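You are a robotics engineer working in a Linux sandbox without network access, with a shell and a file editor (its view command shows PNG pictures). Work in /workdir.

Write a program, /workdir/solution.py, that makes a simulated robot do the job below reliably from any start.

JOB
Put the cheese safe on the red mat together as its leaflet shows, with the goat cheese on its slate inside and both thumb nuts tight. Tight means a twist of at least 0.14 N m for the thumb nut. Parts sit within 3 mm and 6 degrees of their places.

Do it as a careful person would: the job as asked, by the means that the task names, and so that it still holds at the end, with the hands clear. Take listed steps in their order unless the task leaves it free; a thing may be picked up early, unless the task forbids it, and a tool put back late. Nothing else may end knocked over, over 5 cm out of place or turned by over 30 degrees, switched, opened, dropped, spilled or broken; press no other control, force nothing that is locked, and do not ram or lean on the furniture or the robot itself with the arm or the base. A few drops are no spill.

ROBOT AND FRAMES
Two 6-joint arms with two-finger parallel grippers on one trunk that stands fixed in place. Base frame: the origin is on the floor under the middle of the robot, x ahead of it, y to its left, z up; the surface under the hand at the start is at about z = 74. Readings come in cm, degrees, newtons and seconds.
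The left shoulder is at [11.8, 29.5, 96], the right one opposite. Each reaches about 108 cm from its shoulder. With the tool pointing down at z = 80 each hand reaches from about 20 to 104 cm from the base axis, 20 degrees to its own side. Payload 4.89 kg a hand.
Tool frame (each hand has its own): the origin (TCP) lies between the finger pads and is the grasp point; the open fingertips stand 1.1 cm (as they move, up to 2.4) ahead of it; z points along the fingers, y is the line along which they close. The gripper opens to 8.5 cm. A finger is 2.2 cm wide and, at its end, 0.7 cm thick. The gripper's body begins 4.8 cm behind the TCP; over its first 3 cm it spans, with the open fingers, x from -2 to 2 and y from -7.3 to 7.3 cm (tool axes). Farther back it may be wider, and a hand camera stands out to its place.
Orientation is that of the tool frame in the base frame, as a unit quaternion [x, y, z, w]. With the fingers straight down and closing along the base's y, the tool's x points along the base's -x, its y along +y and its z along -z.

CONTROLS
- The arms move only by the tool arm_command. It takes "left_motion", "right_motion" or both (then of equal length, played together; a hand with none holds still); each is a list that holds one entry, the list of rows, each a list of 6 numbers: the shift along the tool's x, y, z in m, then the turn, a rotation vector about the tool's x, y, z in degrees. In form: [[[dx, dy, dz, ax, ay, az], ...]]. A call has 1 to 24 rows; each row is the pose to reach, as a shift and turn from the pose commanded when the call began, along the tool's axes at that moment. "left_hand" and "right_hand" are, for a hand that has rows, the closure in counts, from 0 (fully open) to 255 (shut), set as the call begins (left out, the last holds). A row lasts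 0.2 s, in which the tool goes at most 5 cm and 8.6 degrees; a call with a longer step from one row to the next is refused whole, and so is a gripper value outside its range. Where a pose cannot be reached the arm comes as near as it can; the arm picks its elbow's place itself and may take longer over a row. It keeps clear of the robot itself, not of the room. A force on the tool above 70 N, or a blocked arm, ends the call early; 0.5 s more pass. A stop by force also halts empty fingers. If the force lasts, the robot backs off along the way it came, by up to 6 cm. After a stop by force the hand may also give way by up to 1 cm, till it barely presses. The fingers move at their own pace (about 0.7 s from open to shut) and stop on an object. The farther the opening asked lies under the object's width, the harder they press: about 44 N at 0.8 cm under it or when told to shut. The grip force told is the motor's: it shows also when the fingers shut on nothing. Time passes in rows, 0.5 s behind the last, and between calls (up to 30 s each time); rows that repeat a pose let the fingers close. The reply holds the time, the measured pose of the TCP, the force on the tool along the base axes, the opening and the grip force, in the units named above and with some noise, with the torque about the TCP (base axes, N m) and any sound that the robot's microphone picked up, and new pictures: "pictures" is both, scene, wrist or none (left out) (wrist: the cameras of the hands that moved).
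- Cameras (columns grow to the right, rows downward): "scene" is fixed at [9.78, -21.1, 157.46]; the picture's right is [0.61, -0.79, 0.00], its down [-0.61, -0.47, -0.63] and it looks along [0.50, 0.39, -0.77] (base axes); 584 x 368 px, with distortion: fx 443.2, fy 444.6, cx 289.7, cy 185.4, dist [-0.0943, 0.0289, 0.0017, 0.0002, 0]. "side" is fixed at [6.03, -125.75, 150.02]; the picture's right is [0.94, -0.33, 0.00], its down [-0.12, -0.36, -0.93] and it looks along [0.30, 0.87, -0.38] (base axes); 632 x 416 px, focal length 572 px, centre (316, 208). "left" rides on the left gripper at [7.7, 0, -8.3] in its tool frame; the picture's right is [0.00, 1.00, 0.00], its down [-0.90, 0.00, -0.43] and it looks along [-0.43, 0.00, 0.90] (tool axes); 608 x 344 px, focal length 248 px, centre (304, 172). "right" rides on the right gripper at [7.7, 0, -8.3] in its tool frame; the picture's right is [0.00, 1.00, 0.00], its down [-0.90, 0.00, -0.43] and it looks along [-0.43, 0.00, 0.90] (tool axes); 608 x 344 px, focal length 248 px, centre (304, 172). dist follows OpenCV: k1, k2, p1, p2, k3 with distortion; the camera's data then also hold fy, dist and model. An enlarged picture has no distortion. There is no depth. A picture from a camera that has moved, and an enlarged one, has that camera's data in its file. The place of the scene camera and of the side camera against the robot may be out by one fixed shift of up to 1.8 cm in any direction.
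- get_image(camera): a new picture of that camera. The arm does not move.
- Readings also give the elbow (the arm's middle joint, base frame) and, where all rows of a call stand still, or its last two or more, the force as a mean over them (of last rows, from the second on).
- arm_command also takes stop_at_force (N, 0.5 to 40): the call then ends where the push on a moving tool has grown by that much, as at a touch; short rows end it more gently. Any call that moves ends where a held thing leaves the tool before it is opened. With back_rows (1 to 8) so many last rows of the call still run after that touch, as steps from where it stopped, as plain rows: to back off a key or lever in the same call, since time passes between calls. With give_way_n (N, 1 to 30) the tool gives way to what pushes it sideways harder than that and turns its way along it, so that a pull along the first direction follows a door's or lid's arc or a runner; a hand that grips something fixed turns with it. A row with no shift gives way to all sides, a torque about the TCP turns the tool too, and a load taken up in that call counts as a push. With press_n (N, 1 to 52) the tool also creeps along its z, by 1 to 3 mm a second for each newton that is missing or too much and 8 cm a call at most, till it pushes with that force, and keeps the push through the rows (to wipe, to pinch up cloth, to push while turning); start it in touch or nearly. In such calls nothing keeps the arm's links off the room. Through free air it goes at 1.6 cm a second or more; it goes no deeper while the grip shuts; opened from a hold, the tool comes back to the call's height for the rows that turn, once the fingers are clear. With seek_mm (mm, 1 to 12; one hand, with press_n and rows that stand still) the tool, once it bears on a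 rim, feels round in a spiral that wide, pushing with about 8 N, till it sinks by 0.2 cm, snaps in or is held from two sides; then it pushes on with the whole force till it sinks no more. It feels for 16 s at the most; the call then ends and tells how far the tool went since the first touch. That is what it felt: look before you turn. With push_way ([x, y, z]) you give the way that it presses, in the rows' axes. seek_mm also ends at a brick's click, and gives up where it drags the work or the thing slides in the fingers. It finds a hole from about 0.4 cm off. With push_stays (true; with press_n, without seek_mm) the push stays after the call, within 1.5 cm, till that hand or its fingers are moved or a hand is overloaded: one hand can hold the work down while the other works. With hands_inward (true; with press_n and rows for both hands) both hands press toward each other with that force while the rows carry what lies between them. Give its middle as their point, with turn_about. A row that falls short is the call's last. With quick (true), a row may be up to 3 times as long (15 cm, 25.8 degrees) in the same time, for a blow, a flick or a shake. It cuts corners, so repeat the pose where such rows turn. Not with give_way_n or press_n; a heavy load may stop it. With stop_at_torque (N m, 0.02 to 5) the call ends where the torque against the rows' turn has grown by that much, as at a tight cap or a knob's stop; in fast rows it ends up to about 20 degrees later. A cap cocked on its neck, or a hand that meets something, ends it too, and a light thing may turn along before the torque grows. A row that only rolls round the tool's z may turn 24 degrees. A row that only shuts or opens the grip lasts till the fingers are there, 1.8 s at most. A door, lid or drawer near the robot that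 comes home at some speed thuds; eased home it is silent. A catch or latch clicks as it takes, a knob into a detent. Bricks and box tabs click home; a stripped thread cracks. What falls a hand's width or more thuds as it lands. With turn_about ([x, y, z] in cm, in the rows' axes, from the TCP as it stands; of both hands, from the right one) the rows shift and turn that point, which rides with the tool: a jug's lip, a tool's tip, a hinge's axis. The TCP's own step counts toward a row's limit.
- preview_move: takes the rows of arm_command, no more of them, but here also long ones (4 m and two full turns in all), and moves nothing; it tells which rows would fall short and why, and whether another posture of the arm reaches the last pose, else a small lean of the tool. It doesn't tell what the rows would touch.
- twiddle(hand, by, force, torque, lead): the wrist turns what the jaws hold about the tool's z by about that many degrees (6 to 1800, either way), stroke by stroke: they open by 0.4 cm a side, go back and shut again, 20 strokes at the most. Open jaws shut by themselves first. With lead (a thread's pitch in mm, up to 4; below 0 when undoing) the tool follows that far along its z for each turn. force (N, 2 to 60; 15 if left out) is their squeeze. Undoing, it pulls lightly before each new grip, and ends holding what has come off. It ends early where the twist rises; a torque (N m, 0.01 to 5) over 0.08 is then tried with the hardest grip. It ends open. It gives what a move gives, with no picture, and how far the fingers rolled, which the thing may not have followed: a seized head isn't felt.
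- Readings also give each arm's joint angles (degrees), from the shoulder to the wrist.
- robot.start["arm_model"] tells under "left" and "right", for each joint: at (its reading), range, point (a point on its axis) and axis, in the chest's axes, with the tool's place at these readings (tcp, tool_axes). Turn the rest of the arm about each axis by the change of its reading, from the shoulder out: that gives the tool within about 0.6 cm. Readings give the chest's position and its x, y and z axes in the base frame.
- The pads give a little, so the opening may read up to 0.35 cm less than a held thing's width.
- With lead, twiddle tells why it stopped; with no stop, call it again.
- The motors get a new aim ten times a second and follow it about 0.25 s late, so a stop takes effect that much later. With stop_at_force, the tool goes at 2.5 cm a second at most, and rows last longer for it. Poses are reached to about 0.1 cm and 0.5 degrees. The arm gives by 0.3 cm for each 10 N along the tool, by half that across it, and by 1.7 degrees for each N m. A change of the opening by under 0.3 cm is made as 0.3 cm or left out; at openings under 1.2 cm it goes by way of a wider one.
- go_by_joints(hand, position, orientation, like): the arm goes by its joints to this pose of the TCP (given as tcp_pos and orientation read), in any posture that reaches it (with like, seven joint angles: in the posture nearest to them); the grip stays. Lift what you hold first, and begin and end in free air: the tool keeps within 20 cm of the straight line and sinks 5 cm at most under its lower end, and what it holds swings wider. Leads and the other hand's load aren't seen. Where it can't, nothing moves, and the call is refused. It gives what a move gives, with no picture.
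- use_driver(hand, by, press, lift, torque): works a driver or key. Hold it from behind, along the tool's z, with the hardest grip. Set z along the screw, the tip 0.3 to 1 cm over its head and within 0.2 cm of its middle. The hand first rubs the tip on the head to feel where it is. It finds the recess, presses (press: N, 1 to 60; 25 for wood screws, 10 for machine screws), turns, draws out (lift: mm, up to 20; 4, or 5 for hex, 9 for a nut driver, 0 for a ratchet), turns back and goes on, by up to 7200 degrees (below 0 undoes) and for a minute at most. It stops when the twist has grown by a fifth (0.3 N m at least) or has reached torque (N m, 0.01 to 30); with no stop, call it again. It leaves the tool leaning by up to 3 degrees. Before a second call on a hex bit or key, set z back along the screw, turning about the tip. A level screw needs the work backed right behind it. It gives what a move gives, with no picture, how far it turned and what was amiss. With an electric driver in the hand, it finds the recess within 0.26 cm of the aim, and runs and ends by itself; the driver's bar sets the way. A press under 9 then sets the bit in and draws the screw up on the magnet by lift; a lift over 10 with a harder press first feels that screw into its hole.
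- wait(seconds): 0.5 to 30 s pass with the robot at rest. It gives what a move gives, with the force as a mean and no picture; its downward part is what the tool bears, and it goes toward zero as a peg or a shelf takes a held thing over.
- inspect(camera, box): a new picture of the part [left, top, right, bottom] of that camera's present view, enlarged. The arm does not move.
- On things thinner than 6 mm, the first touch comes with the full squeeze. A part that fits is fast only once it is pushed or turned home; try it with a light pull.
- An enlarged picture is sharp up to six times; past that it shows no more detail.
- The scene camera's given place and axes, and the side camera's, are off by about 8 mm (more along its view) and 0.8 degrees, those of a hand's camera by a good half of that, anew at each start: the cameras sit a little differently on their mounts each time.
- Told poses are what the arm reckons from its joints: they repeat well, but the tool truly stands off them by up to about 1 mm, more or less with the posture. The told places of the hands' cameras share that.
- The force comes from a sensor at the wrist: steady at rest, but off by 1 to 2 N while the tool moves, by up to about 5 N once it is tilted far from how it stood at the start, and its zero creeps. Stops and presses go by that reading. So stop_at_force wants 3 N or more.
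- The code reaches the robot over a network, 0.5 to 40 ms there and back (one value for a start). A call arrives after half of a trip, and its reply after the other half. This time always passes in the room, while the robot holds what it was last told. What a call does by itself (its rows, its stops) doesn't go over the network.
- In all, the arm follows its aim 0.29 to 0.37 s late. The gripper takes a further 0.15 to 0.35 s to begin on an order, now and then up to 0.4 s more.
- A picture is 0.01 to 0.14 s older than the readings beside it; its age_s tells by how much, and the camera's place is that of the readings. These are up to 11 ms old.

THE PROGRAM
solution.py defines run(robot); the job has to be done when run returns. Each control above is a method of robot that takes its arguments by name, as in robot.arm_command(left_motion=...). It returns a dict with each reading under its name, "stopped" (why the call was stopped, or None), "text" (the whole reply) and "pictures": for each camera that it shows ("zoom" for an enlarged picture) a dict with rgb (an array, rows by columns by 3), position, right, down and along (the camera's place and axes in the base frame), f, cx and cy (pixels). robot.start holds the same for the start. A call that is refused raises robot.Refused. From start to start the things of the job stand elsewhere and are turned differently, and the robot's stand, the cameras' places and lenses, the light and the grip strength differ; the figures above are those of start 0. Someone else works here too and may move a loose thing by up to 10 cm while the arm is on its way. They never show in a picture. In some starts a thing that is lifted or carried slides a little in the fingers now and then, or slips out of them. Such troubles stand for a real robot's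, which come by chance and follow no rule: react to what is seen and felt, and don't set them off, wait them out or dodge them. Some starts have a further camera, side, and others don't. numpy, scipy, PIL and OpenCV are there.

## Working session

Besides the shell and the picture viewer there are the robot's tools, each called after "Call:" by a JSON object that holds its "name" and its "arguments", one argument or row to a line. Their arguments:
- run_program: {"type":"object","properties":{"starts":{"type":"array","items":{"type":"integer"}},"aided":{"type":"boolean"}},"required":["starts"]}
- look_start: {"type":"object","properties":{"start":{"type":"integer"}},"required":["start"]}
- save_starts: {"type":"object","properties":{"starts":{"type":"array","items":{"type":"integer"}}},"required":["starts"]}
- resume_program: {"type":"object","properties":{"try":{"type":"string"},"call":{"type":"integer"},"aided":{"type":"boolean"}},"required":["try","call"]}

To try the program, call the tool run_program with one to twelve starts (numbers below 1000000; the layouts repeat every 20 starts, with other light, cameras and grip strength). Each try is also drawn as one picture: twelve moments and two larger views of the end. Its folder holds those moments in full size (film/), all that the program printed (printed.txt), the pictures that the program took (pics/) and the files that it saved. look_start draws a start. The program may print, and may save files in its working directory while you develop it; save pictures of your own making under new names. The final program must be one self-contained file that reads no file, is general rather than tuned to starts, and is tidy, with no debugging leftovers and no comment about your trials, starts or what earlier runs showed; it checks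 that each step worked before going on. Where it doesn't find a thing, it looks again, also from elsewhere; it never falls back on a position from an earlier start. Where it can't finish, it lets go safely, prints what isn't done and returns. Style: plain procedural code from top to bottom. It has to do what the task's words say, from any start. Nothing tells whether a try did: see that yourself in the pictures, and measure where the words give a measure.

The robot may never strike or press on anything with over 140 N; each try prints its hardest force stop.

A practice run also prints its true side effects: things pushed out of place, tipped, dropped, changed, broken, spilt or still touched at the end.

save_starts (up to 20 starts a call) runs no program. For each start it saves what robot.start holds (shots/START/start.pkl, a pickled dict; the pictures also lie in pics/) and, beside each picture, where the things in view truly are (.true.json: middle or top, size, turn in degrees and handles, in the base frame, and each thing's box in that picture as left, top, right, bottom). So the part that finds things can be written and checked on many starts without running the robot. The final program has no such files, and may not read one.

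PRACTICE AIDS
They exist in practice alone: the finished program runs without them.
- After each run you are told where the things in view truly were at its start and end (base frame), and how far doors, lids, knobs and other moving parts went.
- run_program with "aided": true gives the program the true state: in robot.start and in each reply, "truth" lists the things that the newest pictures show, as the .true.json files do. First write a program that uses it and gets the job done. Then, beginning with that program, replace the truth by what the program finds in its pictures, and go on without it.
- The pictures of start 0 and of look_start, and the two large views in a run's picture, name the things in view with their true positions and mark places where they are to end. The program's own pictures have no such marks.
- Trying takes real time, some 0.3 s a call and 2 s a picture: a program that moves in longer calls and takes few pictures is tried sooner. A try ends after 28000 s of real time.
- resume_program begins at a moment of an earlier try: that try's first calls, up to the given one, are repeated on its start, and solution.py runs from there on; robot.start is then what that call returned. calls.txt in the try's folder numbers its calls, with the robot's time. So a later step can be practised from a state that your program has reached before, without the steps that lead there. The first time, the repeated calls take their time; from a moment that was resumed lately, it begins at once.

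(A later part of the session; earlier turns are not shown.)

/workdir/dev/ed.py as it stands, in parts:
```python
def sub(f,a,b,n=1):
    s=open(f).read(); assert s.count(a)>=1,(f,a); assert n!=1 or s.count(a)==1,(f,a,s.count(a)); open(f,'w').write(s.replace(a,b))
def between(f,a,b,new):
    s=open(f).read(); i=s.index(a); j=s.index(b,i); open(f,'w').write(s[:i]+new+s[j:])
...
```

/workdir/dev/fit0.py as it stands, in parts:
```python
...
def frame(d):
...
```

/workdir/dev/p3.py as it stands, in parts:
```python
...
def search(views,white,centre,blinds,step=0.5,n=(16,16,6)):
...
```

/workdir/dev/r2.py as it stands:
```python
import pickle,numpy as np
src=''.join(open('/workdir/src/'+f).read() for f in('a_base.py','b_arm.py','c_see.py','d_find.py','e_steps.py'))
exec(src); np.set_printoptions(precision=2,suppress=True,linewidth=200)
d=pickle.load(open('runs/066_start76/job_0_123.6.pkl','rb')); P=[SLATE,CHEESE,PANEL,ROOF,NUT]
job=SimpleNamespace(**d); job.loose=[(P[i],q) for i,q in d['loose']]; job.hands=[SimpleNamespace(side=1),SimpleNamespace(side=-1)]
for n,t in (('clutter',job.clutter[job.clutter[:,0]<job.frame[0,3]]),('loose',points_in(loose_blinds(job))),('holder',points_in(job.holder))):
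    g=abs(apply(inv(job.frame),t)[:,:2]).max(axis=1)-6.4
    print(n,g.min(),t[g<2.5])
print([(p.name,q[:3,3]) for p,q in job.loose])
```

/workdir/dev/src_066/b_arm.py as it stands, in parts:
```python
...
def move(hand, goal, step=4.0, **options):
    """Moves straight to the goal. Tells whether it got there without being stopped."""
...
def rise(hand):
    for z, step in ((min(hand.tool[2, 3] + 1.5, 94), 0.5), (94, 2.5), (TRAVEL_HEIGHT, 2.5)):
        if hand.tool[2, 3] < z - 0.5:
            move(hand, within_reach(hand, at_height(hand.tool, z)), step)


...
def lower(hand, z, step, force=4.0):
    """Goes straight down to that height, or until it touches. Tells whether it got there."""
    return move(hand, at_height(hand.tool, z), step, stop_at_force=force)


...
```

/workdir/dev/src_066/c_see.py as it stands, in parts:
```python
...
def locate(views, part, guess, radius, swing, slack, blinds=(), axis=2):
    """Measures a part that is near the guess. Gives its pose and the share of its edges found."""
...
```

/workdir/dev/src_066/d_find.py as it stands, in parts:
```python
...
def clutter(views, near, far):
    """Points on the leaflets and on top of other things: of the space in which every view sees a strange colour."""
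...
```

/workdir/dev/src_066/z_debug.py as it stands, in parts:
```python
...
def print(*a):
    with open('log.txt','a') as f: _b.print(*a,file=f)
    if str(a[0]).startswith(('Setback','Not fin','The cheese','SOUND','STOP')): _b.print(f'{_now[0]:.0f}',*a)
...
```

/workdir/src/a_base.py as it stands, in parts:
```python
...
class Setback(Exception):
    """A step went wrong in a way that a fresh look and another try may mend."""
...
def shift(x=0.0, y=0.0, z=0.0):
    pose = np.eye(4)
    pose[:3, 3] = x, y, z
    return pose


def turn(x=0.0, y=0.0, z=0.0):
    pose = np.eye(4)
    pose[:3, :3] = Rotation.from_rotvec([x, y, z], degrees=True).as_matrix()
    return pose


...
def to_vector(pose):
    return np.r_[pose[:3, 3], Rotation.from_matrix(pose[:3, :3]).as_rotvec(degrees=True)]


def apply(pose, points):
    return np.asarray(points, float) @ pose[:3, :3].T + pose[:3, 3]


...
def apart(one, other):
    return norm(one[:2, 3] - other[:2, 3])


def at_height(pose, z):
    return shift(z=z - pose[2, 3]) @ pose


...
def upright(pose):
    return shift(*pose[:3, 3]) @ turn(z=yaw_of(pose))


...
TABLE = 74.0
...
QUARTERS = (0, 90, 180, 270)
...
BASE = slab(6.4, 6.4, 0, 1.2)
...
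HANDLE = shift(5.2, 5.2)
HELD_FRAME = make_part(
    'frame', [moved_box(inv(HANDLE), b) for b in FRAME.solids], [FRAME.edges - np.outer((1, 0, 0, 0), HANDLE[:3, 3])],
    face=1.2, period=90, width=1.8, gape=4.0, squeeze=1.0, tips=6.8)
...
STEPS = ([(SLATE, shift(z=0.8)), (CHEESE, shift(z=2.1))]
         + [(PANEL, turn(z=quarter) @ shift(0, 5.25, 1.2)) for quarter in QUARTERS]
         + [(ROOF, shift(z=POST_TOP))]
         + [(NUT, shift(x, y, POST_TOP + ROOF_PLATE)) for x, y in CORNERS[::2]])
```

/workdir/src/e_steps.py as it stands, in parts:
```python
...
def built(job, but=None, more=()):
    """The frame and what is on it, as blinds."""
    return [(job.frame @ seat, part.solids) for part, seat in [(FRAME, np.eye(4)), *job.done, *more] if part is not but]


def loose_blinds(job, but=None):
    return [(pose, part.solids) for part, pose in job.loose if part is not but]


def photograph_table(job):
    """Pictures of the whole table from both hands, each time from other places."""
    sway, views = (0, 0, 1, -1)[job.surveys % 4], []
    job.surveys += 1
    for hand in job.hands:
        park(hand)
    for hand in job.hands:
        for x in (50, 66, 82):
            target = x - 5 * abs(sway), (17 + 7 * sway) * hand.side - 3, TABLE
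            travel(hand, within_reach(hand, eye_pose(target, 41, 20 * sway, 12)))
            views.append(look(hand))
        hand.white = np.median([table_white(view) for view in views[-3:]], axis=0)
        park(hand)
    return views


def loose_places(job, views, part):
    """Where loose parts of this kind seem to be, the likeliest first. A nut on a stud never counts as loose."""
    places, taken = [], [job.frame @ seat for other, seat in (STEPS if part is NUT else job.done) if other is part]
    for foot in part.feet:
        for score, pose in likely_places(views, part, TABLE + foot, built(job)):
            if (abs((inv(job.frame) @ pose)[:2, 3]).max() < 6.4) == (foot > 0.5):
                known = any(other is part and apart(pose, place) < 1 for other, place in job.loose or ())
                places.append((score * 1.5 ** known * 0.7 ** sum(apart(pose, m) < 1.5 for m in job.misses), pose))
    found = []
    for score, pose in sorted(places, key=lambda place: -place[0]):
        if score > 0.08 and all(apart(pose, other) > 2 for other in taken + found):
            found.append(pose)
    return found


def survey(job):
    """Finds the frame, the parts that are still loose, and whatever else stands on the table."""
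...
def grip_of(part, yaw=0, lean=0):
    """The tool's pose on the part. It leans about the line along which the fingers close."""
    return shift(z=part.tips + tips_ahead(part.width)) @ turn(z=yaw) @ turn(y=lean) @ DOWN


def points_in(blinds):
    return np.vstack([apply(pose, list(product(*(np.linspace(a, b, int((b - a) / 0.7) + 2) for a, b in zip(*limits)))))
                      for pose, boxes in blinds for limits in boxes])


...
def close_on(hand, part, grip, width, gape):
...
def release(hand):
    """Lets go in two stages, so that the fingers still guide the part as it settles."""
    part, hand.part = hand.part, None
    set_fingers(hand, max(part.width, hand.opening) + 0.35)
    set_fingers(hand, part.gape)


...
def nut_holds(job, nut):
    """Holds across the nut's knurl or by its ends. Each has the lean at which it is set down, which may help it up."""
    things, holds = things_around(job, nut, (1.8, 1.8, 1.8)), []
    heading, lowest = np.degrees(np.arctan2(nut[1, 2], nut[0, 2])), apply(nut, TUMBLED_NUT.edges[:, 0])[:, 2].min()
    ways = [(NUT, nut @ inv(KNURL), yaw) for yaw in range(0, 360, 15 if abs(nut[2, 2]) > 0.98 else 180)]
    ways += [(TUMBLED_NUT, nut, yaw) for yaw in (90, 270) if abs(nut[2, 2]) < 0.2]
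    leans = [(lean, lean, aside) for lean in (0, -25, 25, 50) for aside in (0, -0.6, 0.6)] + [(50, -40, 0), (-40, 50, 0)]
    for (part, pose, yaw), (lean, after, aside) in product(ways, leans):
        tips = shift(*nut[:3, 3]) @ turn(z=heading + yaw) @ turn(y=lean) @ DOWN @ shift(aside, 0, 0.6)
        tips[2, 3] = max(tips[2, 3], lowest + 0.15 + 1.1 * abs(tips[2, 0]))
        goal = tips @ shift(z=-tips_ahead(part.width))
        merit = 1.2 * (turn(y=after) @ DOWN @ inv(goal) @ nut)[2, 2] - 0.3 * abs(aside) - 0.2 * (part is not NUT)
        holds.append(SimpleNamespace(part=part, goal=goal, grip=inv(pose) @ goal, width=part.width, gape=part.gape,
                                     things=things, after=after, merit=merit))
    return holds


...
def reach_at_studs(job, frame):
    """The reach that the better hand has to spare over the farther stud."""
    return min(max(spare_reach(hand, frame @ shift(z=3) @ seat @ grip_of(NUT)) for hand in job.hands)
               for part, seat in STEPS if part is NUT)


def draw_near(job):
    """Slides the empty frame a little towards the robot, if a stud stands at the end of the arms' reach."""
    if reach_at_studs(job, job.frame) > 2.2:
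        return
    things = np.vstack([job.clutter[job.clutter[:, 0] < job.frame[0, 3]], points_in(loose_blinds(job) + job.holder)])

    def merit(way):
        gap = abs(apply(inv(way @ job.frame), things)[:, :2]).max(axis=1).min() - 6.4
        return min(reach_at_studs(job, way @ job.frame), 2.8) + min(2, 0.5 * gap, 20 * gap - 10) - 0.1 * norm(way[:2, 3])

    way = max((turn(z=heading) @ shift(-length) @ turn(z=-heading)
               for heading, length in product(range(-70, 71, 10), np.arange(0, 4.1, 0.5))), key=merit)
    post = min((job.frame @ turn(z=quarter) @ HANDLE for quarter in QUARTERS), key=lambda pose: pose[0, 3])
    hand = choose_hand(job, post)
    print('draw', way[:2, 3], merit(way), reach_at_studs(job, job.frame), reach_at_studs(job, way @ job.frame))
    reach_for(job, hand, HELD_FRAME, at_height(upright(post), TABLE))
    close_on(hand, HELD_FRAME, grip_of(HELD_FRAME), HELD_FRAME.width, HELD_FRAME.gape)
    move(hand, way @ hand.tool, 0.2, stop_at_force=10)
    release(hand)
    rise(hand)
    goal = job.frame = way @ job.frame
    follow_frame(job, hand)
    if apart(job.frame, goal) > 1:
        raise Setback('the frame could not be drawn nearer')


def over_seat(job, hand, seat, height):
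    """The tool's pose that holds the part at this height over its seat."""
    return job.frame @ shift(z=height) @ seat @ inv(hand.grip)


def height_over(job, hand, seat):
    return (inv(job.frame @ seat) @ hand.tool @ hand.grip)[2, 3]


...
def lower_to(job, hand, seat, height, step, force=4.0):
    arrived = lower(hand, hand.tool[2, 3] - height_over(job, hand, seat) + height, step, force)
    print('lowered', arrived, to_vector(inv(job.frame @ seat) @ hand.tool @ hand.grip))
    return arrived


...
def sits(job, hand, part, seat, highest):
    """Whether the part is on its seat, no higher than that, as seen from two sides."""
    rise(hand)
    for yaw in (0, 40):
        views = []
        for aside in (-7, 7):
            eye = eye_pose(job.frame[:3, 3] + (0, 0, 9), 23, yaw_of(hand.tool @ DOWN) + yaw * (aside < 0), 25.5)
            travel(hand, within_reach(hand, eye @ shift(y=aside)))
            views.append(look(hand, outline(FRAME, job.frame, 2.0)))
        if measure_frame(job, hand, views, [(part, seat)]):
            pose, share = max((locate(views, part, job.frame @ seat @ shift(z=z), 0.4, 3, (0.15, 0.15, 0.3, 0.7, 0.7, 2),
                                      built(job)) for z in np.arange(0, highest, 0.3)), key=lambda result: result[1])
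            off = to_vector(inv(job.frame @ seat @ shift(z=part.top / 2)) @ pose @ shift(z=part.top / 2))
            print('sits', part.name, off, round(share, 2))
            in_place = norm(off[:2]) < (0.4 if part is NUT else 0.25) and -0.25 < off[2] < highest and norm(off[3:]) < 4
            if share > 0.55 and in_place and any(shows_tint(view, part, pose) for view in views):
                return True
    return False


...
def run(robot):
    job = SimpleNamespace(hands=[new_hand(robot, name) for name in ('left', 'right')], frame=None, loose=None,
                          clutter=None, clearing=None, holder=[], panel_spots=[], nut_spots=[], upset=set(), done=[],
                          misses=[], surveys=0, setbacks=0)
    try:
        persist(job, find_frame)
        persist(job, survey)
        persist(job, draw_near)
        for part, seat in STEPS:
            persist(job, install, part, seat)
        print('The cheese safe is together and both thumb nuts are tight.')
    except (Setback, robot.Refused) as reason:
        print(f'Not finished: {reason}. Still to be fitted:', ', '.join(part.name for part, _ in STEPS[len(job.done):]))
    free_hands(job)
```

```bash
cd /workdir; cat > /tmp/e2.py <<'E'
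exec(open('dev/ed.py').read())
between(E,'def draw_near(job):','def over_seat(','''def gaps_to(frame, points):
    return abs(apply(inv(frame), points)[:, :2]).max(axis=1) - BASE[1, 0]


def draw_near(job):
    """Slides the empty frame a little towards the robot, if a stud stands at the end of the arms' reach."""
    if reach_at_studs(job, job.frame) > 2.2:
        return
    in_front = (job.clutter[:, 0] < job.frame[0, 3]) & (gaps_to(job.frame, job.clutter) > 1.2)
    things = np.vstack([job.clutter[in_front], points_in(loose_blinds(job) + job.holder)])

    def merit(way):
        gap, reach = gaps_to(way @ job.frame, things).min(), reach_at_studs(job, way @ job.frame)
        return min(reach, 2.8) + min(2, 0.5 * gap, 20 * gap - 10) - 0.1 * norm(way[:2, 3])

    way = max((turn(z=heading) @ shift(-length) @ turn(z=-heading)
               for heading, length in product(range(-70, 71, 10), np.arange(0, 4.1, 0.5))), key=merit)
    post = min((job.frame @ turn(z=quarter) @ HANDLE for quarter in QUARTERS), key=lambda pose: pose[0, 3])
    hand = choose_hand(job, post)
    print('draw', way[:2, 3], merit(way), reach_at_studs(job, job.frame), reach_at_studs(job, way @ job.frame))
    reach_for(job, hand, HELD_FRAME, at_height(upright(post), TABLE))
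    close_on(hand, HELD_FRAME, grip_of(HELD_FRAME), HELD_FRAME.width, HELD_FRAME.gape)
    move(hand, way @ hand.tool, 0.2, stop_at_force=10)
    release(hand)
    rise(hand)
    goal = job.frame = way @ job.frame
    survey(job)
    if apart(job.frame, goal) > 1:
        raise Setback('the frame could not be drawn nearer')


''')
sub(E,'''            if (abs((inv(job.frame) @ pose)[:2, 3]).max() < 6.4) == (foot > 0.5):''','''            if (gaps_to(job.frame, [pose[:3, 3]])[0] < 0) == (foot > 0.5):''')
sub(E,'''def gaps_to(frame, points):
    return abs(apply(inv(frame), points)[:, :2]).max(axis=1) - BASE[1, 0]


''','')
sub(E,'''def photograph_table(job):''','''def gaps_to(frame, points):
    """How far the points lie outside the frame's base, seen from above."""
    return abs(apply(inv(frame), points)[:, :2]).max(axis=1) - BASE[1, 0]


def photograph_table(job):''')
sub(E,'''    leans = [(lean, lean, aside) for lean in (0, -25, 25, 50) for aside in (0, -0.6, 0.6)] + [(50, -40, 0), (-40, 50, 0)]
''','''    leans = [(lean, lean, aside) for lean in (0, -25, 25, 50) for aside in (0, -0.6, 0.6)]
    leans += [(50, -40, 0), (-40, 50, 0)]
''')
sub(E,'''            pose, share = max((locate(views, part, job.frame @ seat @ shift(z=z), 0.4, 3, (0.15, 0.15, 0.3, 0.7, 0.7, 2),
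                                      built(job)) for z in np.arange(0, highest, 0.3)), key=lambda result: result[1])
''','''            guesses = [job.frame @ seat @ shift(z=z) for z in np.arange(0, highest, 0.3)]
            pose, share = max((locate(views, part, guess, 0.4, 3, (0.15, 0.15, 0.3, 0.7, 0.7, 2), built(job))
                               for guess in guesses), key=lambda result: result[1])
''')
sub(E,'''        print(f'Not finished: {reason}. Still to be fitted:', ', '.join(part.name for part, _ in STEPS[len(job.done):]))
''','''        undone = ', '.join(part.name for part, _ in STEPS[len(job.done):])
        print(f'Not finished: {reason}. Still to be fitted: {undone}.')
''')
sub(E,'''    arrived = lower(hand, hand.tool[2, 3] - height_over(job, hand, seat) + height, step, force)
    print('lowered', arrived, to_vector(inv(job.frame @ seat) @ hand.tool @ hand.grip))
    return arrived
''','''    return lower(hand, hand.tool[2, 3] - height_over(job, hand, seat) + height, step, force)
''')
open(Z,'a').write('''_lower_to=lower_to
def lower_to(job,hand,seat,*a):
    arrived=_lower_to(job,hand,seat,*a)
    print('lowered', arrived, to_vector(inv(job.frame @ seat) @ hand.tool @ hand.grip)); return arrived
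''')
E
python /tmp/e2.py
cat > dev/final.py <<'E'
"""Builds the clean file: python dev/final.py OUT"""
import ast,sys,re,collections
src=''.join(open('/workdir/src/'+f).read() for f in('a_base.py','b_arm.py','c_see.py','d_find.py','e_steps.py'))
lines=src.split('\n'); drop=set()
for n in ast.walk(ast.parse(src)):
    if isinstance(n,ast.Expr) and isinstance(n.value,ast.Call) and getattr(n.value.func,'id','')=='print':
        if not re.search(r"Setback:|Not finished|The cheese safe is",lines[n.lineno-1]): drop|=set(range(n.lineno-1,n.end_lineno))
out='\n'.join(l for i,l in enumerate(lines) if i not in drop)
open(sys.argv[1],'w').write(out)
tree=ast.parse(out)
for i,l in enumerate(out.split('\n')):
    if len(l)>120 or l!=l.rstrip(): print('long/space',i+1,len(l))
loads=collections.Counter(n.id for n in ast.walk(tree) if isinstance(n,ast.Name) and isinstance(n.ctx,ast.Load))
for n in tree.body:
    names=[n.name] if hasattr(n,'name') else [t.id for t in getattr(n,'targets',[]) if isinstance(t,ast.Name)]+[(a.asname or a.name) for a in getattr(n,'names',[])]
    for x in names:
        if not loads[x] and x!='run': print('unused',x)
    if isinstance(n,ast.FunctionDef):
        used={m.id for m in ast.walk(n) if isinstance(m,ast.Name) and isinstance(m.ctx,ast.Load)}
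        for x in {m.id for m in ast.walk(n) if isinstance(m,ast.Name) and isinstance(m.ctx,ast.Store)}|{a.arg for a in n.args.args}:
            if x not in used and x!='_': print('unused local',n.name,x)
print(len(out.split('\n')),'lines')
E
python dev/final.py /tmp/final.py; sh dev/build.sh; cat >> dev/r2.py <<'E'
job.holder=d['holder']
class Stop(Exception): pass
def reach_for(*a): raise Stop
def choose_hand(*a): return None
try: draw_near(job)
except Stop: pass
E
python dev/r2.py | tail -1; cp -r src dev/src_068
```

```text
1483 lines
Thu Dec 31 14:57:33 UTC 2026
draw [-2.3   1.93] 3.6663424283970274 0.037087373089676134 2.8558555075254475
```

Call:
{"name": "run_program", "arguments": {
  "starts": [96,80,81,82,83,84,85,86,87,88,89,90]
}}

```text
start 96: the program ran to its end; ended at 1657 s after 663 calls; force stops 0; side effects: none; picture: runs/068_start96/film.png
truly, at the start (base frame, cm): cheese safe frame middle [83.7, 1.4, 79.7], turned -2.0 degrees; cheese slate middle [79.1, -19.7, 74.6], turned 36.0 degrees; goat cheese box middle [83.5, -29.9, 75.4], turned -137.0 degrees; gauze panel middle [55.0, 10.3, 78.7], turned -85.0 degrees; gauze panel middle [59.2, 10.7, 78.7], turned -85.0 degrees; gauze panel middle [63.4, 11.1, 78.7], turned -85.0 degrees; gauze panel middle [67.5, 11.5, 78.7], turned -85.0 degrees; cheese safe roof middle [61.9, -17.5, 75.6], turned 48.0 degrees; thumb nut middle [74.4, 13.4, 74.8], turned -3.0 degrees; thumb nut middle [71.4, -2.3, 74.8], turned -89.0 degrees; grinder spring middle [69.0, -33.5, 75.0], turned -90.0 degrees; grinder body middle [79.0, -38.5, 78.3], turned -90.0 degrees; grinding cone middle [67.0, -40.0, 74.9], turned -90.0 degrees; small valve middle [66.0, 35.0, 77.7], turned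 -125.0 degrees; control knob middle [66.0, 28.7, 74.9], turned -30.0 degrees; panel holder middle [61.3, 10.9, 74.8], turned -85.0 degrees
truly, at the end (base frame, cm): cheese safe frame middle [81.4, 3.4, 79.7], turned -2.0 degrees; cheese slate middle [81.4, 3.4, 75.4], turned -2.0 degrees; goat cheese box middle [81.5, 3.4, 77.5], turned -129.0 degrees; gauze panel middle [81.2, -1.8, 79.4], turned 177.0 degrees; gauze panel middle [76.1, 3.7, 79.4], turned -92.0 degrees; gauze panel middle [86.6, 3.2, 79.4], turned -92.0 degrees; gauze panel middle [81.6, 8.7, 79.4], turned -2.0 degrees; cheese safe roof middle [81.4, 3.4, 85.4], turned 88.0 degrees; thumb nut middle [87.0, 8.6, 85.5], turned -151.0 degrees; thumb nut middle [75.8, -1.7, 85.5], turned -134.0 degrees; small valve middle [66.0, 35.0, 77.7], turned -125.0 degrees; grinding cone middle [67.0, -40.0, 74.9], turned -90.0 degrees; grinding ring middle [67.0, -60.0, 74.9], turned -90.0 degrees
301 Setback: the cheese is not where it seemed to be
1131 STOP 1130.6 stopped in row 7 (left hand): the held thing left the tool; the commanded pose is now the measured one [74.54, 13.37, 91.85]
1131 Setback: the thumb nut slipped out of the fingers
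1264 STOP 1263.9 stopped in row 6 (left hand): the held thing left the tool; the commanded pose is now the measured one [62.03, 15.83, 81.87]
1264 Setback: the thumb nut slipped out of the fingers
1652 The cheese safe is together and both thumb nuts are tight.

start 80: the program ran to its end; ended at 1265 s after 498 calls; force stops 0; side effects: none; picture: runs/068_start80/film.png
truly, at the start (base frame, cm): cheese safe frame middle [59.1, 4.6, 79.7], turned -97.0 degrees; cheese slate middle [72.5, 7.5, 74.6], turned 19.0 degrees; goat cheese box middle [67.3, 25.4, 75.4], turned 100.0 degrees; gauze panel middle [42.4, 21.6, 78.7], turned -90.0 degrees; gauze panel middle [46.6, 21.6, 78.7], turned -90.0 degrees; gauze panel middle [50.8, 21.6, 78.7], turned -90.0 degrees; gauze panel middle [55.0, 21.6, 78.7], turned -90.0 degrees; cheese safe roof middle [39.5, -4.3, 75.6], turned -142.0 degrees; thumb nut middle [42.5, 10.0, 74.8], turned 132.0 degrees; thumb nut middle [71.2, -3.4, 74.8], turned 21.0 degrees; small valve middle [51.0, 40.0, 77.7], turned -125.0 degrees; small valve middle [57.0, 40.0, 77.7], turned -40.0 degrees; control knob middle [51.0, 33.7, 74.9], turned -30.0 degrees; control knob middle [57.5, 33.7, 74.9], turned -130.0 degrees; short valve holder middle [54.0, 40.0, 74.8], turned -90.0 degrees; transformer cover middle [68.0, 38.5, 76.3], turned -90.0 degrees
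truly, at the end (base frame, cm): cheese safe frame middle [58.9, 4.6, 79.7], turned -98.0 degrees; cheese slate middle [59.0, 4.6, 75.4], turned 82.0 degrees; goat cheese box middle [58.9, 4.5, 77.5], turned 92.0 degrees; gauze panel middle [59.6, 9.8, 79.4], turned -8.0 degrees; gauze panel middle [53.7, 5.2, 79.4], turned -98.0 degrees; gauze panel middle [58.3, -0.7, 79.4], turned -8.0 degrees; gauze panel middle [64.1, 3.8, 79.4], turned -98.0 degrees; cheese safe roof middle [58.9, 4.6, 85.4], turned -98.0 degrees; thumb nut middle [54.3, 10.6, 85.5], turned 149.0 degrees; thumb nut middle [63.5, -1.5, 85.5], turned -15.0 degrees; small valve middle [51.0, 40.0, 77.7], turned -125.0 degrees; grinding ring middle [52.0, -55.0, 74.9], turned -90.0 degrees; small valve middle [57.0, 40.0, 77.7], turned -40.0 degrees; grinder spindle middle [57.0, -45.0, 80.7], turned -90.0 degrees; valve amplifier middle [57.5, 55.0, 78.3], turned -90.0 degrees; short valve holder middle [54.0, 40.0, 74.8], turned -90.0 degrees
154 Setback: the slate is not where it seemed to be
1260 The cheese safe is together and both thumb nuts are tight.

start 81: the program ran to its end; ended at 1696 s after 652 calls; force stops 0; side effects: none; picture: runs/068_start81/film.png
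truly, at the start (base frame, cm): cheese safe frame middle [62.1, -2.0, 79.7], turned -85.0 degrees; cheese slate middle [67.4, -27.7, 74.6], turned -142.0 degrees; goat cheese box middle [70.2, -18.1, 75.4], turned -33.0 degrees; gauze panel middle [54.1, 16.2, 78.7], turned -104.0 degrees; gauze panel middle [58.2, 15.2, 78.7], turned -104.0 degrees; gauze panel middle [62.2, 14.2, 78.7], turned -104.0 degrees; gauze panel middle [66.3, 13.2, 78.7], turned -104.0 degrees; cheese safe roof middle [51.8, -19.0, 75.6], turned -160.0 degrees; thumb nut middle [63.3, -15.5, 74.8], turned -63.0 degrees; thumb nut middle [35.0, 7.0, 74.8], turned -9.0 degrees; small valve middle [57.0, 35.0, 77.7], turned -40.0 degrees; panel holder middle [60.2, 14.7, 74.8], turned -104.0 degrees; control knob middle [57.5, 28.7, 74.9], turned -130.0 degrees; small valve middle [51.0, 35.0, 77.7], turned -125.0 degrees; grinder body middle [64.0, -38.5, 78.3], turned -90.0 degrees; control knob middle [51.0, 28.7, 74.9], turned -30.0 degrees
truly, at the end (base frame, cm): cheese safe frame middle [61.9, -2.0, 79.7], turned -86.0 degrees; cheese slate middle [61.9, -2.1, 75.4], turned -86.0 degrees; goat cheese box middle [61.9, -2.0, 77.5], turned -39.0 degrees; gauze panel middle [62.3, -7.3, 79.4], turned 4.0 degrees; gauze panel middle [61.6, 3.2, 79.4], turned 4.0 degrees; gauze panel middle [67.1, -1.7, 79.4], turned 94.0 degrees; gauze panel middle [56.7, -2.4, 79.4], turned 93.0 degrees; cheese safe roof middle [61.9, -2.1, 85.4], turned -176.0 degrees; thumb nut middle [56.2, 3.0, 85.5], turned -158.0 degrees; thumb nut middle [67.6, -7.1, 85.5], turned -63.0 degrees; small valve middle [51.0, 35.0, 77.7], turned -125.0 degrees; grinding cone middle [52.0, -40.0, 74.9], turned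 -90.0 degrees; grinder spindle middle [57.0, -50.0, 80.7], turned -90.0 degrees; valve amplifier middle [57.5, 50.0, 78.3], turned -90.0 degrees; grinding ring middle [52.0, -60.0, 74.9], turned -90.0 degrees; small valve middle [57.0, 35.0, 77.7], turned -40.0 degrees
673 STOP 672.8 stopped in row 6 (right hand): the held thing left the tool; the commanded pose is now the measured one [63.11, -15.41, 78.24]
673 Setback: the thumb nut slipped out of the fingers
1180 SOUND 1180.4 thud
1180 STOP 1180.4 stopped in row 5 (right hand): the held thing left the tool; the commanded pose is now the measured one [52.73, -9.0, 92.24]
1180 Setback: the thumb nut slipped out of the fingers
1691 The cheese safe is together and both thumb nuts are tight.

start 82: the program ran to its end; ended at 1578 s after 669 calls; force stops 0; side effects: none; picture: runs/068_start82/film.png
truly, at the start (base frame, cm): cheese safe frame middle [61.2, 6.0, 79.7], turned -88.0 degrees; cheese slate middle [67.3, -25.2, 74.6], turned -178.0 degrees; goat cheese box middle [72.2, 3.3, 75.4], turned 76.0 degrees; gauze panel middle [55.0, 21.8, 78.7], turned -77.0 degrees; gauze panel middle [59.0, 22.8, 78.7], turned -77.0 degrees; gauze panel middle [63.1, 23.7, 78.7], turned -77.0 degrees; gauze panel middle [67.2, 24.7, 78.7], turned -77.0 degrees; cheese safe roof middle [55.0, -15.4, 75.6], turned -171.0 degrees; thumb nut middle [47.5, 3.1, 74.8], turned -98.0 degrees; thumb nut middle [42.7, 14.8, 74.8], turned -163.0 degrees; small valve middle [57.0, 40.0, 77.7], turned -40.0 degrees; small valve middle [51.0, 40.0, 77.7], turned -125.0 degrees; transformer cover middle [68.0, 38.5, 76.3], turned -90.0 degrees; short valve holder middle [54.0, 40.0, 74.8], turned -90.0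 degrees; valve amplifier middle [57.5, 55.0, 78.3], turned -90.0 degrees; control knob middle [57.5, 33.7, 74.9], turned -130.0 degrees
truly, at the end (base frame, cm): cheese safe frame middle [61.1, 5.9, 79.7], turned -90.0 degrees; cheese slate middle [61.1, 5.9, 75.4], turned -180.0 degrees; goat cheese box middle [61.1, 5.9, 77.5], turned 96.0 degrees; gauze panel middle [66.4, 5.9, 79.4], turned -90.0 degrees; gauze panel middle [61.1, 11.2, 79.4], turned 0.0 degrees; gauze panel middle [61.2, 0.6, 79.4], turned 0.0 degrees; gauze panel middle [55.9, 5.9, 79.4], turned -90.0 degrees; cheese safe roof middle [61.1, 5.9, 85.4], turned -180.0 degrees; thumb nut middle [55.7, 11.3, 85.5], turned -111.0 degrees; thumb nut middle [66.6, 0.6, 85.5], turned -157.0 degrees; small valve middle [51.0, 40.0, 77.7], turned -125.0 degrees; grinding ring middle [52.0, -55.0, 74.9], turned -90.0 degrees; small valve middle [57.0, 40.0, 77.7], turned -40.0 degrees; grinder spindle middle [57.0, -45.0, 80.7], turned -90.0 degrees; valve amplifier middle [57.5, 55.0, 78.3], turned -90.0 degrees; short valve holder middle [54.0, 40.0, 74.8], turned -90.0 degrees
159 STOP 158.9 stopped in row 4 (right hand): the held thing left the tool; the commanded pose is now the measured one [67.42, -25.13, 85.38]
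159 Setback: the slate slipped out of the fingers
262 SOUND 261.5 thud
262 STOP 261.5 stopped in row 4 (right hand): the held thing left the tool; the commanded pose is now the measured one [67.19, -25.28, 97.46]
262 Setback: the slate slipped out of the fingers
788 STOP 788.0 stopped in row 3 (right hand): the held thing left the tool; the commanded pose is now the measured one [59.42, -5.22, 97.44]
788 Setback: the roof slipped out of the fingers
878 STOP 877.6 stopped in row 7 (right hand): the held thing left the tool; the commanded pose is now the measured one [55.08, -13.07, 94.01]
878 Setback: the roof slipped out of the fingers
1574 The cheese safe is together and both thumb nuts are tight.

start 83: the program ran to its end; ended at 1468 s after 554 calls; force stops 0; side effects: none; picture: runs/068_start83/film.png
truly, at the start (base frame, cm): cheese safe frame middle [70.2, -4.5, 79.7], turned 170.0 degrees; cheese slate middle [74.0, -31.8, 74.6], turned 170.0 degrees; goat cheese box middle [73.1, -18.5, 75.4], turned -124.0 degrees; gauze panel middle [59.8, 13.0, 78.7], turned -94.0 degrees; gauze panel middle [63.9, 12.7, 78.7], turned -94.0 degrees; gauze panel middle [68.1, 12.4, 78.7], turned -94.0 degrees; gauze panel middle [72.3, 12.2, 78.7], turned -94.0 degrees; cheese safe roof middle [56.7, -25.9, 75.6], turned 48.0 degrees; thumb nut middle [59.7, -7.9, 74.8], turned -118.0 degrees; thumb nut middle [44.7, -9.1, 74.8], turned 41.0 degrees; small valve middle [56.0, 30.0, 77.7], turned -125.0 degrees; control knob middle [56.0, 23.7, 74.9], turned -30.0 degrees; small valve middle [62.0, 30.0, 77.7], turned -40.0 degrees; control knob middle [62.5, 23.7, 74.9], turned -130.0 degrees; panel holder middle [66.0, 12.6, 74.8],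 turned -94.0 degrees; short valve holder middle [59.0, 30.0, 74.8], turned -90.0 degrees
truly, at the end (base frame, cm): cheese safe frame middle [70.3, -4.7, 79.7], turned 170.0 degrees; cheese slate middle [70.3, -4.6, 75.4], turned 170.0 degrees; goat cheese box middle [70.2, -4.7, 77.5], turned -174.0 degrees; gauze panel middle [65.1, -3.7, 79.4], turned -101.0 degrees; gauze panel middle [69.3, -9.8, 79.4], turned 170.0 degrees; gauze panel middle [75.4, -5.6, 79.4], turned -100.0 degrees; gauze panel middle [71.2, 0.5, 79.4], turned -10.0 degrees; cheese safe roof middle [70.2, -4.7, 85.4], turned -10.0 degrees; thumb nut middle [76.5, -0.3, 85.5], turned -103.0 degrees; thumb nut middle [64.0, -9.0, 85.5], turned -10.0 degrees; grinding cone middle [57.0, -45.0, 74.9], turned -90.0 degrees; small valve middle [56.0, 30.0, 77.7], turned -125.0 degrees; valve amplifier middle [62.5, 45.0, 78.3], turned -90.0 degrees; grinder spring middle [59.0, -38.5, 75.0], turned -90.0 degrees; grinder spindle middle [62.0, -55.0, 80.7], turned -90.0 degrees; grinding ring middle [57.0, -65.0, 74.9], turned -90.0 degrees
614 Setback: there is no room for the hand over the thumb nut
1463 The cheese safe is together and both thumb nuts are tight.

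start 84: the program ran to its end; ended at 1186 s after 455 calls; force stops 0; side effects: none; picture: runs/068_start84/film.png
truly, at the start (base frame, cm): cheese safe frame middle [60.2, -0.1, 79.7], turned -102.0 degrees; cheese slate middle [69.5, -21.1, 74.6], turned 34.0 degrees; goat cheese box middle [67.2, -11.8, 75.4], turned -180.0 degrees; gauze panel middle [44.5, 15.7, 78.7], turned -93.0 degrees; gauze panel middle [48.7, 15.5, 78.7], turned -93.0 degrees; gauze panel middle [52.9, 15.3, 78.7], turned -93.0 degrees; gauze panel middle [57.0, 15.1, 78.7], turned -93.0 degrees; cheese safe roof middle [51.1, -17.8, 75.6], turned -23.0 degrees; thumb nut middle [41.7, -6.2, 74.8], turned -112.0 degrees; thumb nut middle [74.3, 6.5, 74.8], turned 73.0 degrees; grinder spring middle [54.0, -33.5, 75.0], turned -90.0 degrees; grinder body middle [64.0, -38.5, 78.3], turned -90.0 degrees; small valve middle [51.0, 35.0, 77.7], turned -125.0 degrees; grinding cone middle [52.0, -40.0, 74.9], turned -90.0 degrees; small valve middle [57.0, 35.0, 77.7], turned -40.0 degrees; control knob middle [51.0, 28.7, 74.9], turned -30.0 degrees
truly, at the end (base frame, cm): cheese safe frame middle [60.2, -0.1, 79.7], turned -103.0 degrees; cheese slate middle [60.1, -0.1, 75.4], turned 77.0 degrees; goat cheese box middle [60.2, -0.1, 77.5], turned -172.0 degrees; gauze panel middle [59.0, -5.2, 79.4], turned 167.0 degrees; gauze panel middle [61.4, 5.1, 79.4], turned -13.0 degrees; gauze panel middle [55.1, 1.1, 79.4], turned -103.0 degrees; gauze panel middle [65.3, -1.3, 79.4], turned -103.0 degrees; cheese safe roof middle [60.2, -0.1, 85.4], turned -13.0 degrees; thumb nut middle [64.2, -6.6, 85.5], turned -170.0 degrees; thumb nut middle [56.2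, 6.4, 85.5], turned 72.0 degrees; small valve middle [51.0, 35.0, 77.7], turned -125.0 degrees; grinding cone middle [52.0, -40.0, 74.9], turned -90.0 degrees; grinder spindle middle [57.0, -50.0, 80.7], turned -90.0 degrees; valve amplifier middle [57.5, 50.0, 78.3], turned -90.0 degrees; grinding ring middle [52.0, -60.0, 74.9], turned -90.0 degrees; small valve middle [57.0, 35.0, 77.7], turned -40.0 degrees
1181 The cheese safe is together and both thumb nuts are tight.

start 85: the program ran to its end; ended at 1504 s after 557 calls; force stops 0; side effects: none; picture: runs/068_start85/film.png
truly, at the start (base frame, cm): cheese safe frame middle [55.8, 5.3, 79.7], turned -96.0 degrees; cheese slate middle [71.2, -27.4, 74.6], turned 86.0 degrees; goat cheese box middle [64.6, -9.8, 75.4], turned -130.0 degrees; gauze panel middle [49.4, 23.8, 78.7], turned -101.0 degrees; gauze panel middle [53.6, 23.0, 78.7], turned -101.0 degrees; gauze panel middle [57.7, 22.2, 78.7], turned -101.0 degrees; gauze panel middle [61.8, 21.4, 78.7], turned -101.0 degrees; cheese safe roof middle [39.9, -19.0, 75.6], turned 70.0 degrees; thumb nut middle [66.0, 1.2, 74.8], turned 59.0 degrees; thumb nut middle [71.1, 8.7, 74.8], turned -75.0 degrees; panel holder middle [55.6, 22.6, 74.8], turned -101.0 degrees; small valve middle [57.0, 40.0, 77.7], turned -40.0 degrees; grinder spring middle [54.0, -28.5, 75.0], turned -90.0 degrees; small valve middle [51.0, 40.0, 77.7], turned -125.0 degrees; control knob middle [57.5, 33.7, 74.9], turned -130.0 degrees; control knob middle [51.0, 33.7, 74.9], turned -30.0 degrees
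truly, at the end (base frame, cm): cheese safe frame middle [55.8, 5.2, 79.7], turned -97.0 degrees; cheese slate middle [55.8, 5.2, 75.4], turned 83.0 degrees; goat cheese box middle [55.8, 5.2, 77.5], turned -127.0 degrees; gauze panel middle [56.4, 10.4, 79.4], turned 173.0 degrees; gauze panel middle [55.2, 0.0, 79.4], turned 173.0 degrees; gauze panel middle [50.6, 5.8, 79.4], turned 83.0 degrees; gauze panel middle [61.0, 4.5, 79.4], turned 83.0 degrees; cheese safe roof middle [55.8, 5.1, 85.4], turned 83.0 degrees; thumb nut middle [51.1, 11.2, 85.5], turned -168.0 degrees; thumb nut middle [60.5, -0.8, 85.5], turned -41.0 degrees; small valve middle [51.0, 40.0, 77.7], turned -125.0 degrees; grinding ring middle [52.0, -55.0, 74.9], turned -90.0 degrees; small valve middle [57.0, 40.0, 77.7], turned -40.0 degrees; grinder spindle middle [57.0, -45.0, 80.7], turned -90.0 degrees; valve amplifier middle [57.5, 55.0, 78.3], turned -90.0 degrees; short valve holder middle [54.0, 40.0, 74.8], turned -90.0 degrees
646 Setback: there is no room for the hand over the thumb nut
1500 The cheese safe is together and both thumb nuts are tight.

start 86: the program ran to its end; ended at 1582 s after 613 calls; force stops 0; side effects: none; picture: runs/068_start86/film.png
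truly, at the start (base frame, cm): cheese safe frame middle [51.8, -6.4, 79.7], turned -81.0 degrees; cheese slate middle [69.9, -24.5, 74.6], turned 33.0 degrees; goat cheese box middle [68.2, -2.0, 75.4], turned -160.0 degrees; gauze panel middle [55.1, 12.8, 78.7], turned -89.0 degrees; gauze panel middle [59.3, 12.9, 78.7], turned -89.0 degrees; gauze panel middle [63.5, 13.0, 78.7], turned -89.0 degrees; gauze panel middle [67.7, 13.1, 78.7], turned -89.0 degrees; cheese safe roof middle [53.1, -26.4, 75.6], turned 64.0 degrees; thumb nut middle [68.1, -9.5, 74.8], turned 148.0 degrees; thumb nut middle [39.4, -4.6, 74.8], turned -119.0 degrees; transformer cover middle [68.0, 28.5, 76.3], turned -90.0 degrees; small valve middle [57.0, 30.0, 77.7], turned -40.0 degrees; grinder spring middle [54.0, -38.5, 75.0], turned -90.0 degrees; grinder body middle [64.0, -43.5, 78.3], turned -90.0 degrees; small valve middle [51.0, 30.0, 77.7], turned -125.0 degrees; valve amplifier middle [57.5, 45.0, 78.3], turned -90.0 degrees
truly, at the end (base frame, cm): cheese safe frame middle [51.6, -6.5, 79.7], turned -81.0 degrees; cheese slate middle [51.6, -6.5, 75.4], turned 9.0 degrees; goat cheese box middle [51.6, -6.5, 77.5], turned 168.0 degrees; gauze panel middle [56.8, -5.7, 79.4], turned -81.0 degrees; gauze panel middle [50.8, -1.3, 79.4], turned 8.0 degrees; gauze panel middle [46.4, -7.3, 79.4], turned -82.0 degrees; gauze panel middle [52.4, -11.7, 79.4], turned 9.0 degrees; cheese safe roof middle [51.6, -6.5, 85.4], turned 99.0 degrees; thumb nut middle [57.7, -11.0, 85.5], turned 100.0 degrees; thumb nut middle [45.5, -1.9, 85.5], turned -122.0 degrees; grinding cone middle [52.0, -45.0, 74.9], turned -90.0 degrees; valve amplifier middle [57.5, 45.0, 78.3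], turned -90.0 degrees; grinder spindle middle [57.0, -55.0, 80.7], turned -90.0 degrees; grinder spring middle [54.0, -38.5, 75.0], turned -90.0 degrees; small valve middle [51.0, 30.0, 77.7], turned -125.0 degrees; grinding ring middle [52.0, -65.0, 74.9], turned -90.0 degrees
297 STOP 297.4 stopped in row 6 (left hand): the held thing left the tool; the commanded pose is now the measured one [55.05, 12.85, 94.05]
297 Setback: the panel slipped out of the fingers
1577 The cheese safe is together and both thumb nuts are tight.

start 87: the program ran to its end; ended at 1763 s after 691 calls; force stops 0; side effects: none; picture: runs/068_start87/film.png
truly, at the start (base frame, cm): cheese safe frame middle [59.4, -1.7, 79.7], turned 164.0 degrees; cheese slate middle [64.8, -20.0, 74.6], turned 76.0 degrees; goat cheese box middle [72.2, -9.8, 75.4], turned -44.0 degrees; gauze panel middle [48.5, 16.4, 78.7], turned -75.0 degrees; gauze panel middle [52.5, 17.5, 78.7], turned -75.0 degrees; gauze panel middle [56.6, 18.6, 78.7], turned -75.0 degrees; gauze panel middle [60.6, 19.8, 78.7], turned -75.0 degrees; cheese safe roof middle [43.7, -20.7, 75.6], turned 23.0 degrees; thumb nut middle [47.8, 3.7, 74.8], turned 90.0 degrees; thumb nut middle [39.6, 22.8, 74.8], turned -21.0 degrees; small valve middle [57.0, 35.0, 77.7], turned -40.0 degrees; small valve middle [51.0, 35.0, 77.7], turned -125.0 degrees; control knob middle [57.5, 28.7, 74.9], turned -130.0 degrees; control knob middle [51.0, 28.7, 74.9], turned -30.0 degrees; short valve holder middle [54.0, 35.0, 74.8], turned -90.0 degrees; transformer cover middle [68.0, 33.5, 76.3], turned -90.0 degrees
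truly, at the end (base frame, cm): cheese safe frame middle [59.3, -1.8, 79.7], turned 163.0 degrees; cheese slate middle [59.3, -1.8, 75.4], turned 73.0 degrees; goat cheese box middle [59.3, -1.8, 77.5], turned -93.0 degrees; gauze panel middle [64.4, -3.3, 79.4], turned -107.0 degrees; gauze panel middle [54.3, -0.2, 79.4], turned 73.0 degrees; gauze panel middle [60.9, 3.3, 79.4], turned -17.0 degrees; gauze panel middle [57.7, -6.7, 79.4], turned -17.0 degrees; cheese safe roof middle [59.3, -1.8, 85.4], turned -17.0 degrees; thumb nut middle [52.5, -5.3, 85.5], turned 45.0 degrees; thumb nut middle [66.0, 1.8, 85.5], turned -37.0 degrees; small valve middle [51.0, 35.0, 77.7], turned -125.0 degrees; grinding cone middle [52.0, -40.0, 74.9], turned -90.0 degrees; valve amplifier middle [57.5, 50.0, 78.3], turned -90.0 degrees; grinder spindle middle [57.0, -50.0, 80.7], turned -90.0 degrees; grinding ring middle [52.0, -60.0, 74.9], turned -90.0 degrees; small valve middle [57.0, 35.0, 77.7], turned -40.0 degrees
166 SOUND 166.0 thud
166 STOP 166.0 stopped in row 7 (right hand): the held thing left the tool; the commanded pose is now the measured one [64.79, -20.07, 92.8]
166 Setback: the slate slipped out of the fingers
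264 SOUND 263.5 thud
264 STOP 263.5 stopped in row 7 (right hand): the held thing left the tool; the commanded pose is now the measured one [64.97, -19.95, 92.19]
264 Setback: the slate slipped out of the fingers
365 SOUND 364.9 thud
365 STOP 364.9 stopped in row 9 (right hand): the held thing left the tool; the commanded pose is now the measured one [64.96, -19.9, 93.99]
365 Setback: the slate slipped out of the fingers
812 SOUND 811.5 thud
812 STOP 811.5 stopped in row 4 (left hand): the held thing left the tool; the commanded pose is now the measured one [52.52, 17.51, 97.54]
812 Setback: the panel slipped out of the fingers
1757 The cheese safe is together and both thumb nuts are tight.

start 88: the program ran to its end; ended at 1230 s after 473 calls; force stops 0; side effects: none; picture: runs/068_start88/film.png
truly, at the start (base frame, cm): cheese safe frame middle [63.4, -4.4, 79.7], turned -84.0 degrees; cheese slate middle [73.9, -29.6, 74.6], turned -85.0 degrees; goat cheese box middle [78.1, -7.7, 75.4], turned 12.0 degrees; gauze panel middle [48.4, 11.1, 78.7], turned -83.0 degrees; gauze panel middle [52.6, 11.7, 78.7], turned -83.0 degrees; gauze panel middle [56.8, 12.2, 78.7], turned -83.0 degrees; gauze panel middle [60.9, 12.8, 78.7], turned -83.0 degrees; cheese safe roof middle [55.2, -26.8, 75.6], turned 165.0 degrees; thumb nut middle [76.2, -20.8, 74.8], turned 52.0 degrees; thumb nut middle [73.9, 0.9, 74.8], turned 98.0 degrees; small valve middle [62.0, 30.0, 77.7], turned -40.0 degrees; small valve middle [56.0, 30.0, 77.7], turned -125.0 degrees; short valve holder middle [59.0, 30.0, 74.8], turned -90.0 degrees; grinder body middle [69.0, -43.5, 78.3], turned -90.0 degrees; control knob middle [62.5, 23.7, 74.9], turned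 -130.0 degrees; control knob middle [56.0, 23.7, 74.9], turned -30.0 degrees
truly, at the end (base frame, cm): cheese safe frame middle [63.4, -4.4, 79.7], turned -84.0 degrees; cheese slate middle [63.4, -4.4, 75.4], turned -84.0 degrees; goat cheese box middle [63.4, -4.4, 77.5], turned 38.0 degrees; gauze panel middle [58.2, -5.0, 79.4], turned -85.0 degrees; gauze panel middle [68.6, -4.0, 79.4], turned -85.0 degrees; gauze panel middle [63.9, -9.7, 79.4], turned -174.0 degrees; gauze panel middle [62.9, 0.8, 79.4], turned 5.0 degrees; cheese safe roof middle [63.5, -4.5, 85.4], turned -174.0 degrees; thumb nut middle [69.3, -9.3, 85.5], turned 35.0 degrees; thumb nut middle [57.5, 0.4, 85.5], turned -114.0 degrees; grinding cone middle [57.0, -45.0, 74.9], turned -90.0 degrees; small valve middle [56.0, 30.0, 77.7], turned -125.0 degrees; valve amplifier middle [62.5, 45.0, 78.3], turned -90.0 degrees; grinder spring middle [59.0, -38.5, 75.0], turned -90.0 degrees; grinder spindle middle [62.0, -55.0, 80.7], turned -90.0 degrees; grinding ring middle [57.0, -65.0, 74.9], turned -90.0 degrees
1224 The cheese safe is together and both thumb nuts are tight.

start 89: the program ran to its end; ended at 1498 s after 625 calls; force stops 0; side effects: none; picture: runs/068_start89/film.png
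truly, at the start (base frame, cm): cheese safe frame middle [57.1, 3.2, 79.7], turned -99.0 degrees; cheese slate middle [71.7, 7.8, 74.6], turned -144.0 degrees; goat cheese box middle [68.1, -10.2, 75.4], turned 3.0 degrees; gauze panel middle [56.9, 21.0, 78.7], turned -86.0 degrees; gauze panel middle [61.1, 21.3, 78.7], turned -86.0 degrees; gauze panel middle [65.3, 21.6, 78.7], turned -86.0 degrees; gauze panel middle [69.5, 22.0, 78.7], turned -86.0 degrees; cheese safe roof middle [38.0, -11.5, 75.6], turned -168.0 degrees; thumb nut middle [48.3, 17.0, 74.8], turned -1.0 degrees; thumb nut middle [62.6, -16.2, 74.8], turned -119.0 degrees; grinder body middle [64.0, -33.5, 78.3], turned -90.0 degrees; small valve middle [51.0, 40.0, 77.7], turned -125.0 degrees; grinder spring middle [54.0, -28.5, 75.0], turned -90.0 degrees; small valve middle [57.0, 40.0, 77.7], turned -40.0 degrees; control knob middle [51.0, 33.7, 74.9], turned -30.0 degrees; control knob middle [57.5, 33.7, 74.9], turned -130.0 degrees
truly, at the end (base frame, cm): cheese safe frame middle [58.9, 2.4, 79.7], turned -96.0 degrees; cheese slate middle [58.9, 2.4, 75.4], turned 174.0 degrees; goat cheese box middle [59.1, 2.4, 77.5], turned -14.0 degrees; gauze panel middle [59.4, 7.6, 79.4], turned -6.0 degrees; gauze panel middle [64.2, 1.8, 79.4], turned -96.0 degrees; gauze panel middle [53.7, 2.9, 79.4], turned -96.0 degrees; gauze panel middle [58.3, -2.8, 79.4], turned -6.0 degrees; cheese safe roof middle [58.9, 2.4, 85.4], turned -96.0 degrees; thumb nut middle [54.0, 8.3, 85.5], turned -2.0 degrees; thumb nut middle [63.7, -3.5, 85.5], turned -138.0 degrees; small valve middle [51.0, 40.0, 77.7], turned -125.0 degrees; grinding ring middle [52.0, -55.0, 74.9], turned -90.0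 degrees; small valve middle [57.0, 40.0, 77.7], turned -40.0 degrees; grinder spindle middle [57.0, -45.0, 80.7], turned -90.0 degrees; valve amplifier middle [57.5, 55.0, 78.3], turned -90.0 degrees; short valve holder middle [54.0, 40.0, 74.8], turned -90.0 degrees
580 Setback: the panel does not go into its place
1493 The cheese safe is together and both thumb nuts are tight.

start 90: the program ran to its end; ended at 1267 s after 523 calls; force stops 0; side effects: none; picture: runs/068_start90/film.png
truly, at the start (base frame, cm): cheese safe frame middle [66.8, -11.0, 79.7], turned 101.0 degrees; cheese slate middle [68.8, -29.2, 74.6], turned 164.0 degrees; goat cheese box middle [61.6, -40.9, 75.4], turned -96.0 degrees; gauze panel middle [42.1, 7.0, 78.7], turned -107.0 degrees; gauze panel middle [46.1, 5.8, 78.7], turned -107.0 degrees; gauze panel middle [50.2, 4.6, 78.7], turned -107.0 degrees; gauze panel middle [54.2, 3.4, 78.7], turned -107.0 degrees; cheese safe roof middle [48.5, -31.9, 75.6], turned -173.0 degrees; thumb nut middle [43.3, -13.1, 74.8], turned -58.0 degrees; thumb nut middle [62.0, 11.1, 74.8], turned -113.0 degrees; grinder body middle [64.0, -48.5, 78.3], turned -90.0 degrees; grinder spring middle [54.0, -43.5, 75.0], turned -90.0 degrees; grinding cone middle [52.0, -50.0, 74.9], turned -90.0 degrees; panel holder middle [48.2, 5.2, 74.8], turned -107.0 degrees; grinder spindle middle [57.0, -60.0, 80.7], turned -90.0 degrees; control knob middle [57.5, 18.7, 74.9], turned -130.0 degrees
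truly, at the end (base frame, cm): cheese safe frame middle [66.7, -11.2, 79.7], turned 100.0 degrees; cheese slate middle [66.7, -11.2, 75.4], turned 100.0 degrees; goat cheese box middle [66.7, -11.2, 77.5], turned -56.0 degrees; gauze panel middle [67.6, -16.3, 79.4], turned -169.0 degrees; gauze panel middle [61.5, -12.1, 79.4], turned -80.0 degrees; gauze panel middle [71.8, -10.3, 79.4], turned -80.0 degrees; gauze panel middle [65.8, -6.1, 79.4], turned -170.0 degrees; cheese safe roof middle [66.7, -11.2, 85.4], turned -170.0 degrees; thumb nut middle [72.9, -15.5, 85.5], turned -78.0 degrees; thumb nut middle [60.4, -6.8, 85.5], turned -90.0 degrees; grinding cone middle [52.0, -50.0, 74.9], turned -90.0 degrees; grinder spring middle [54.0, -43.5, 75.0], turned -90.0 degrees; valve amplifier middle [57.5, 40.0, 78.3], turned -90.0 degrees; grinder spindle middle [57.0, -60.0, 80.7], turned -90.0 degrees; grinder body middle [64.0, -48.5, 78.3], turned -90.0 degrees; long valve holder middle [58.5, 56.5, 74.8], turned -90.0 degrees
151 Setback: the slate is not where it seemed to be
1262 The cheese safe is together and both thumb nuts are tight.
```

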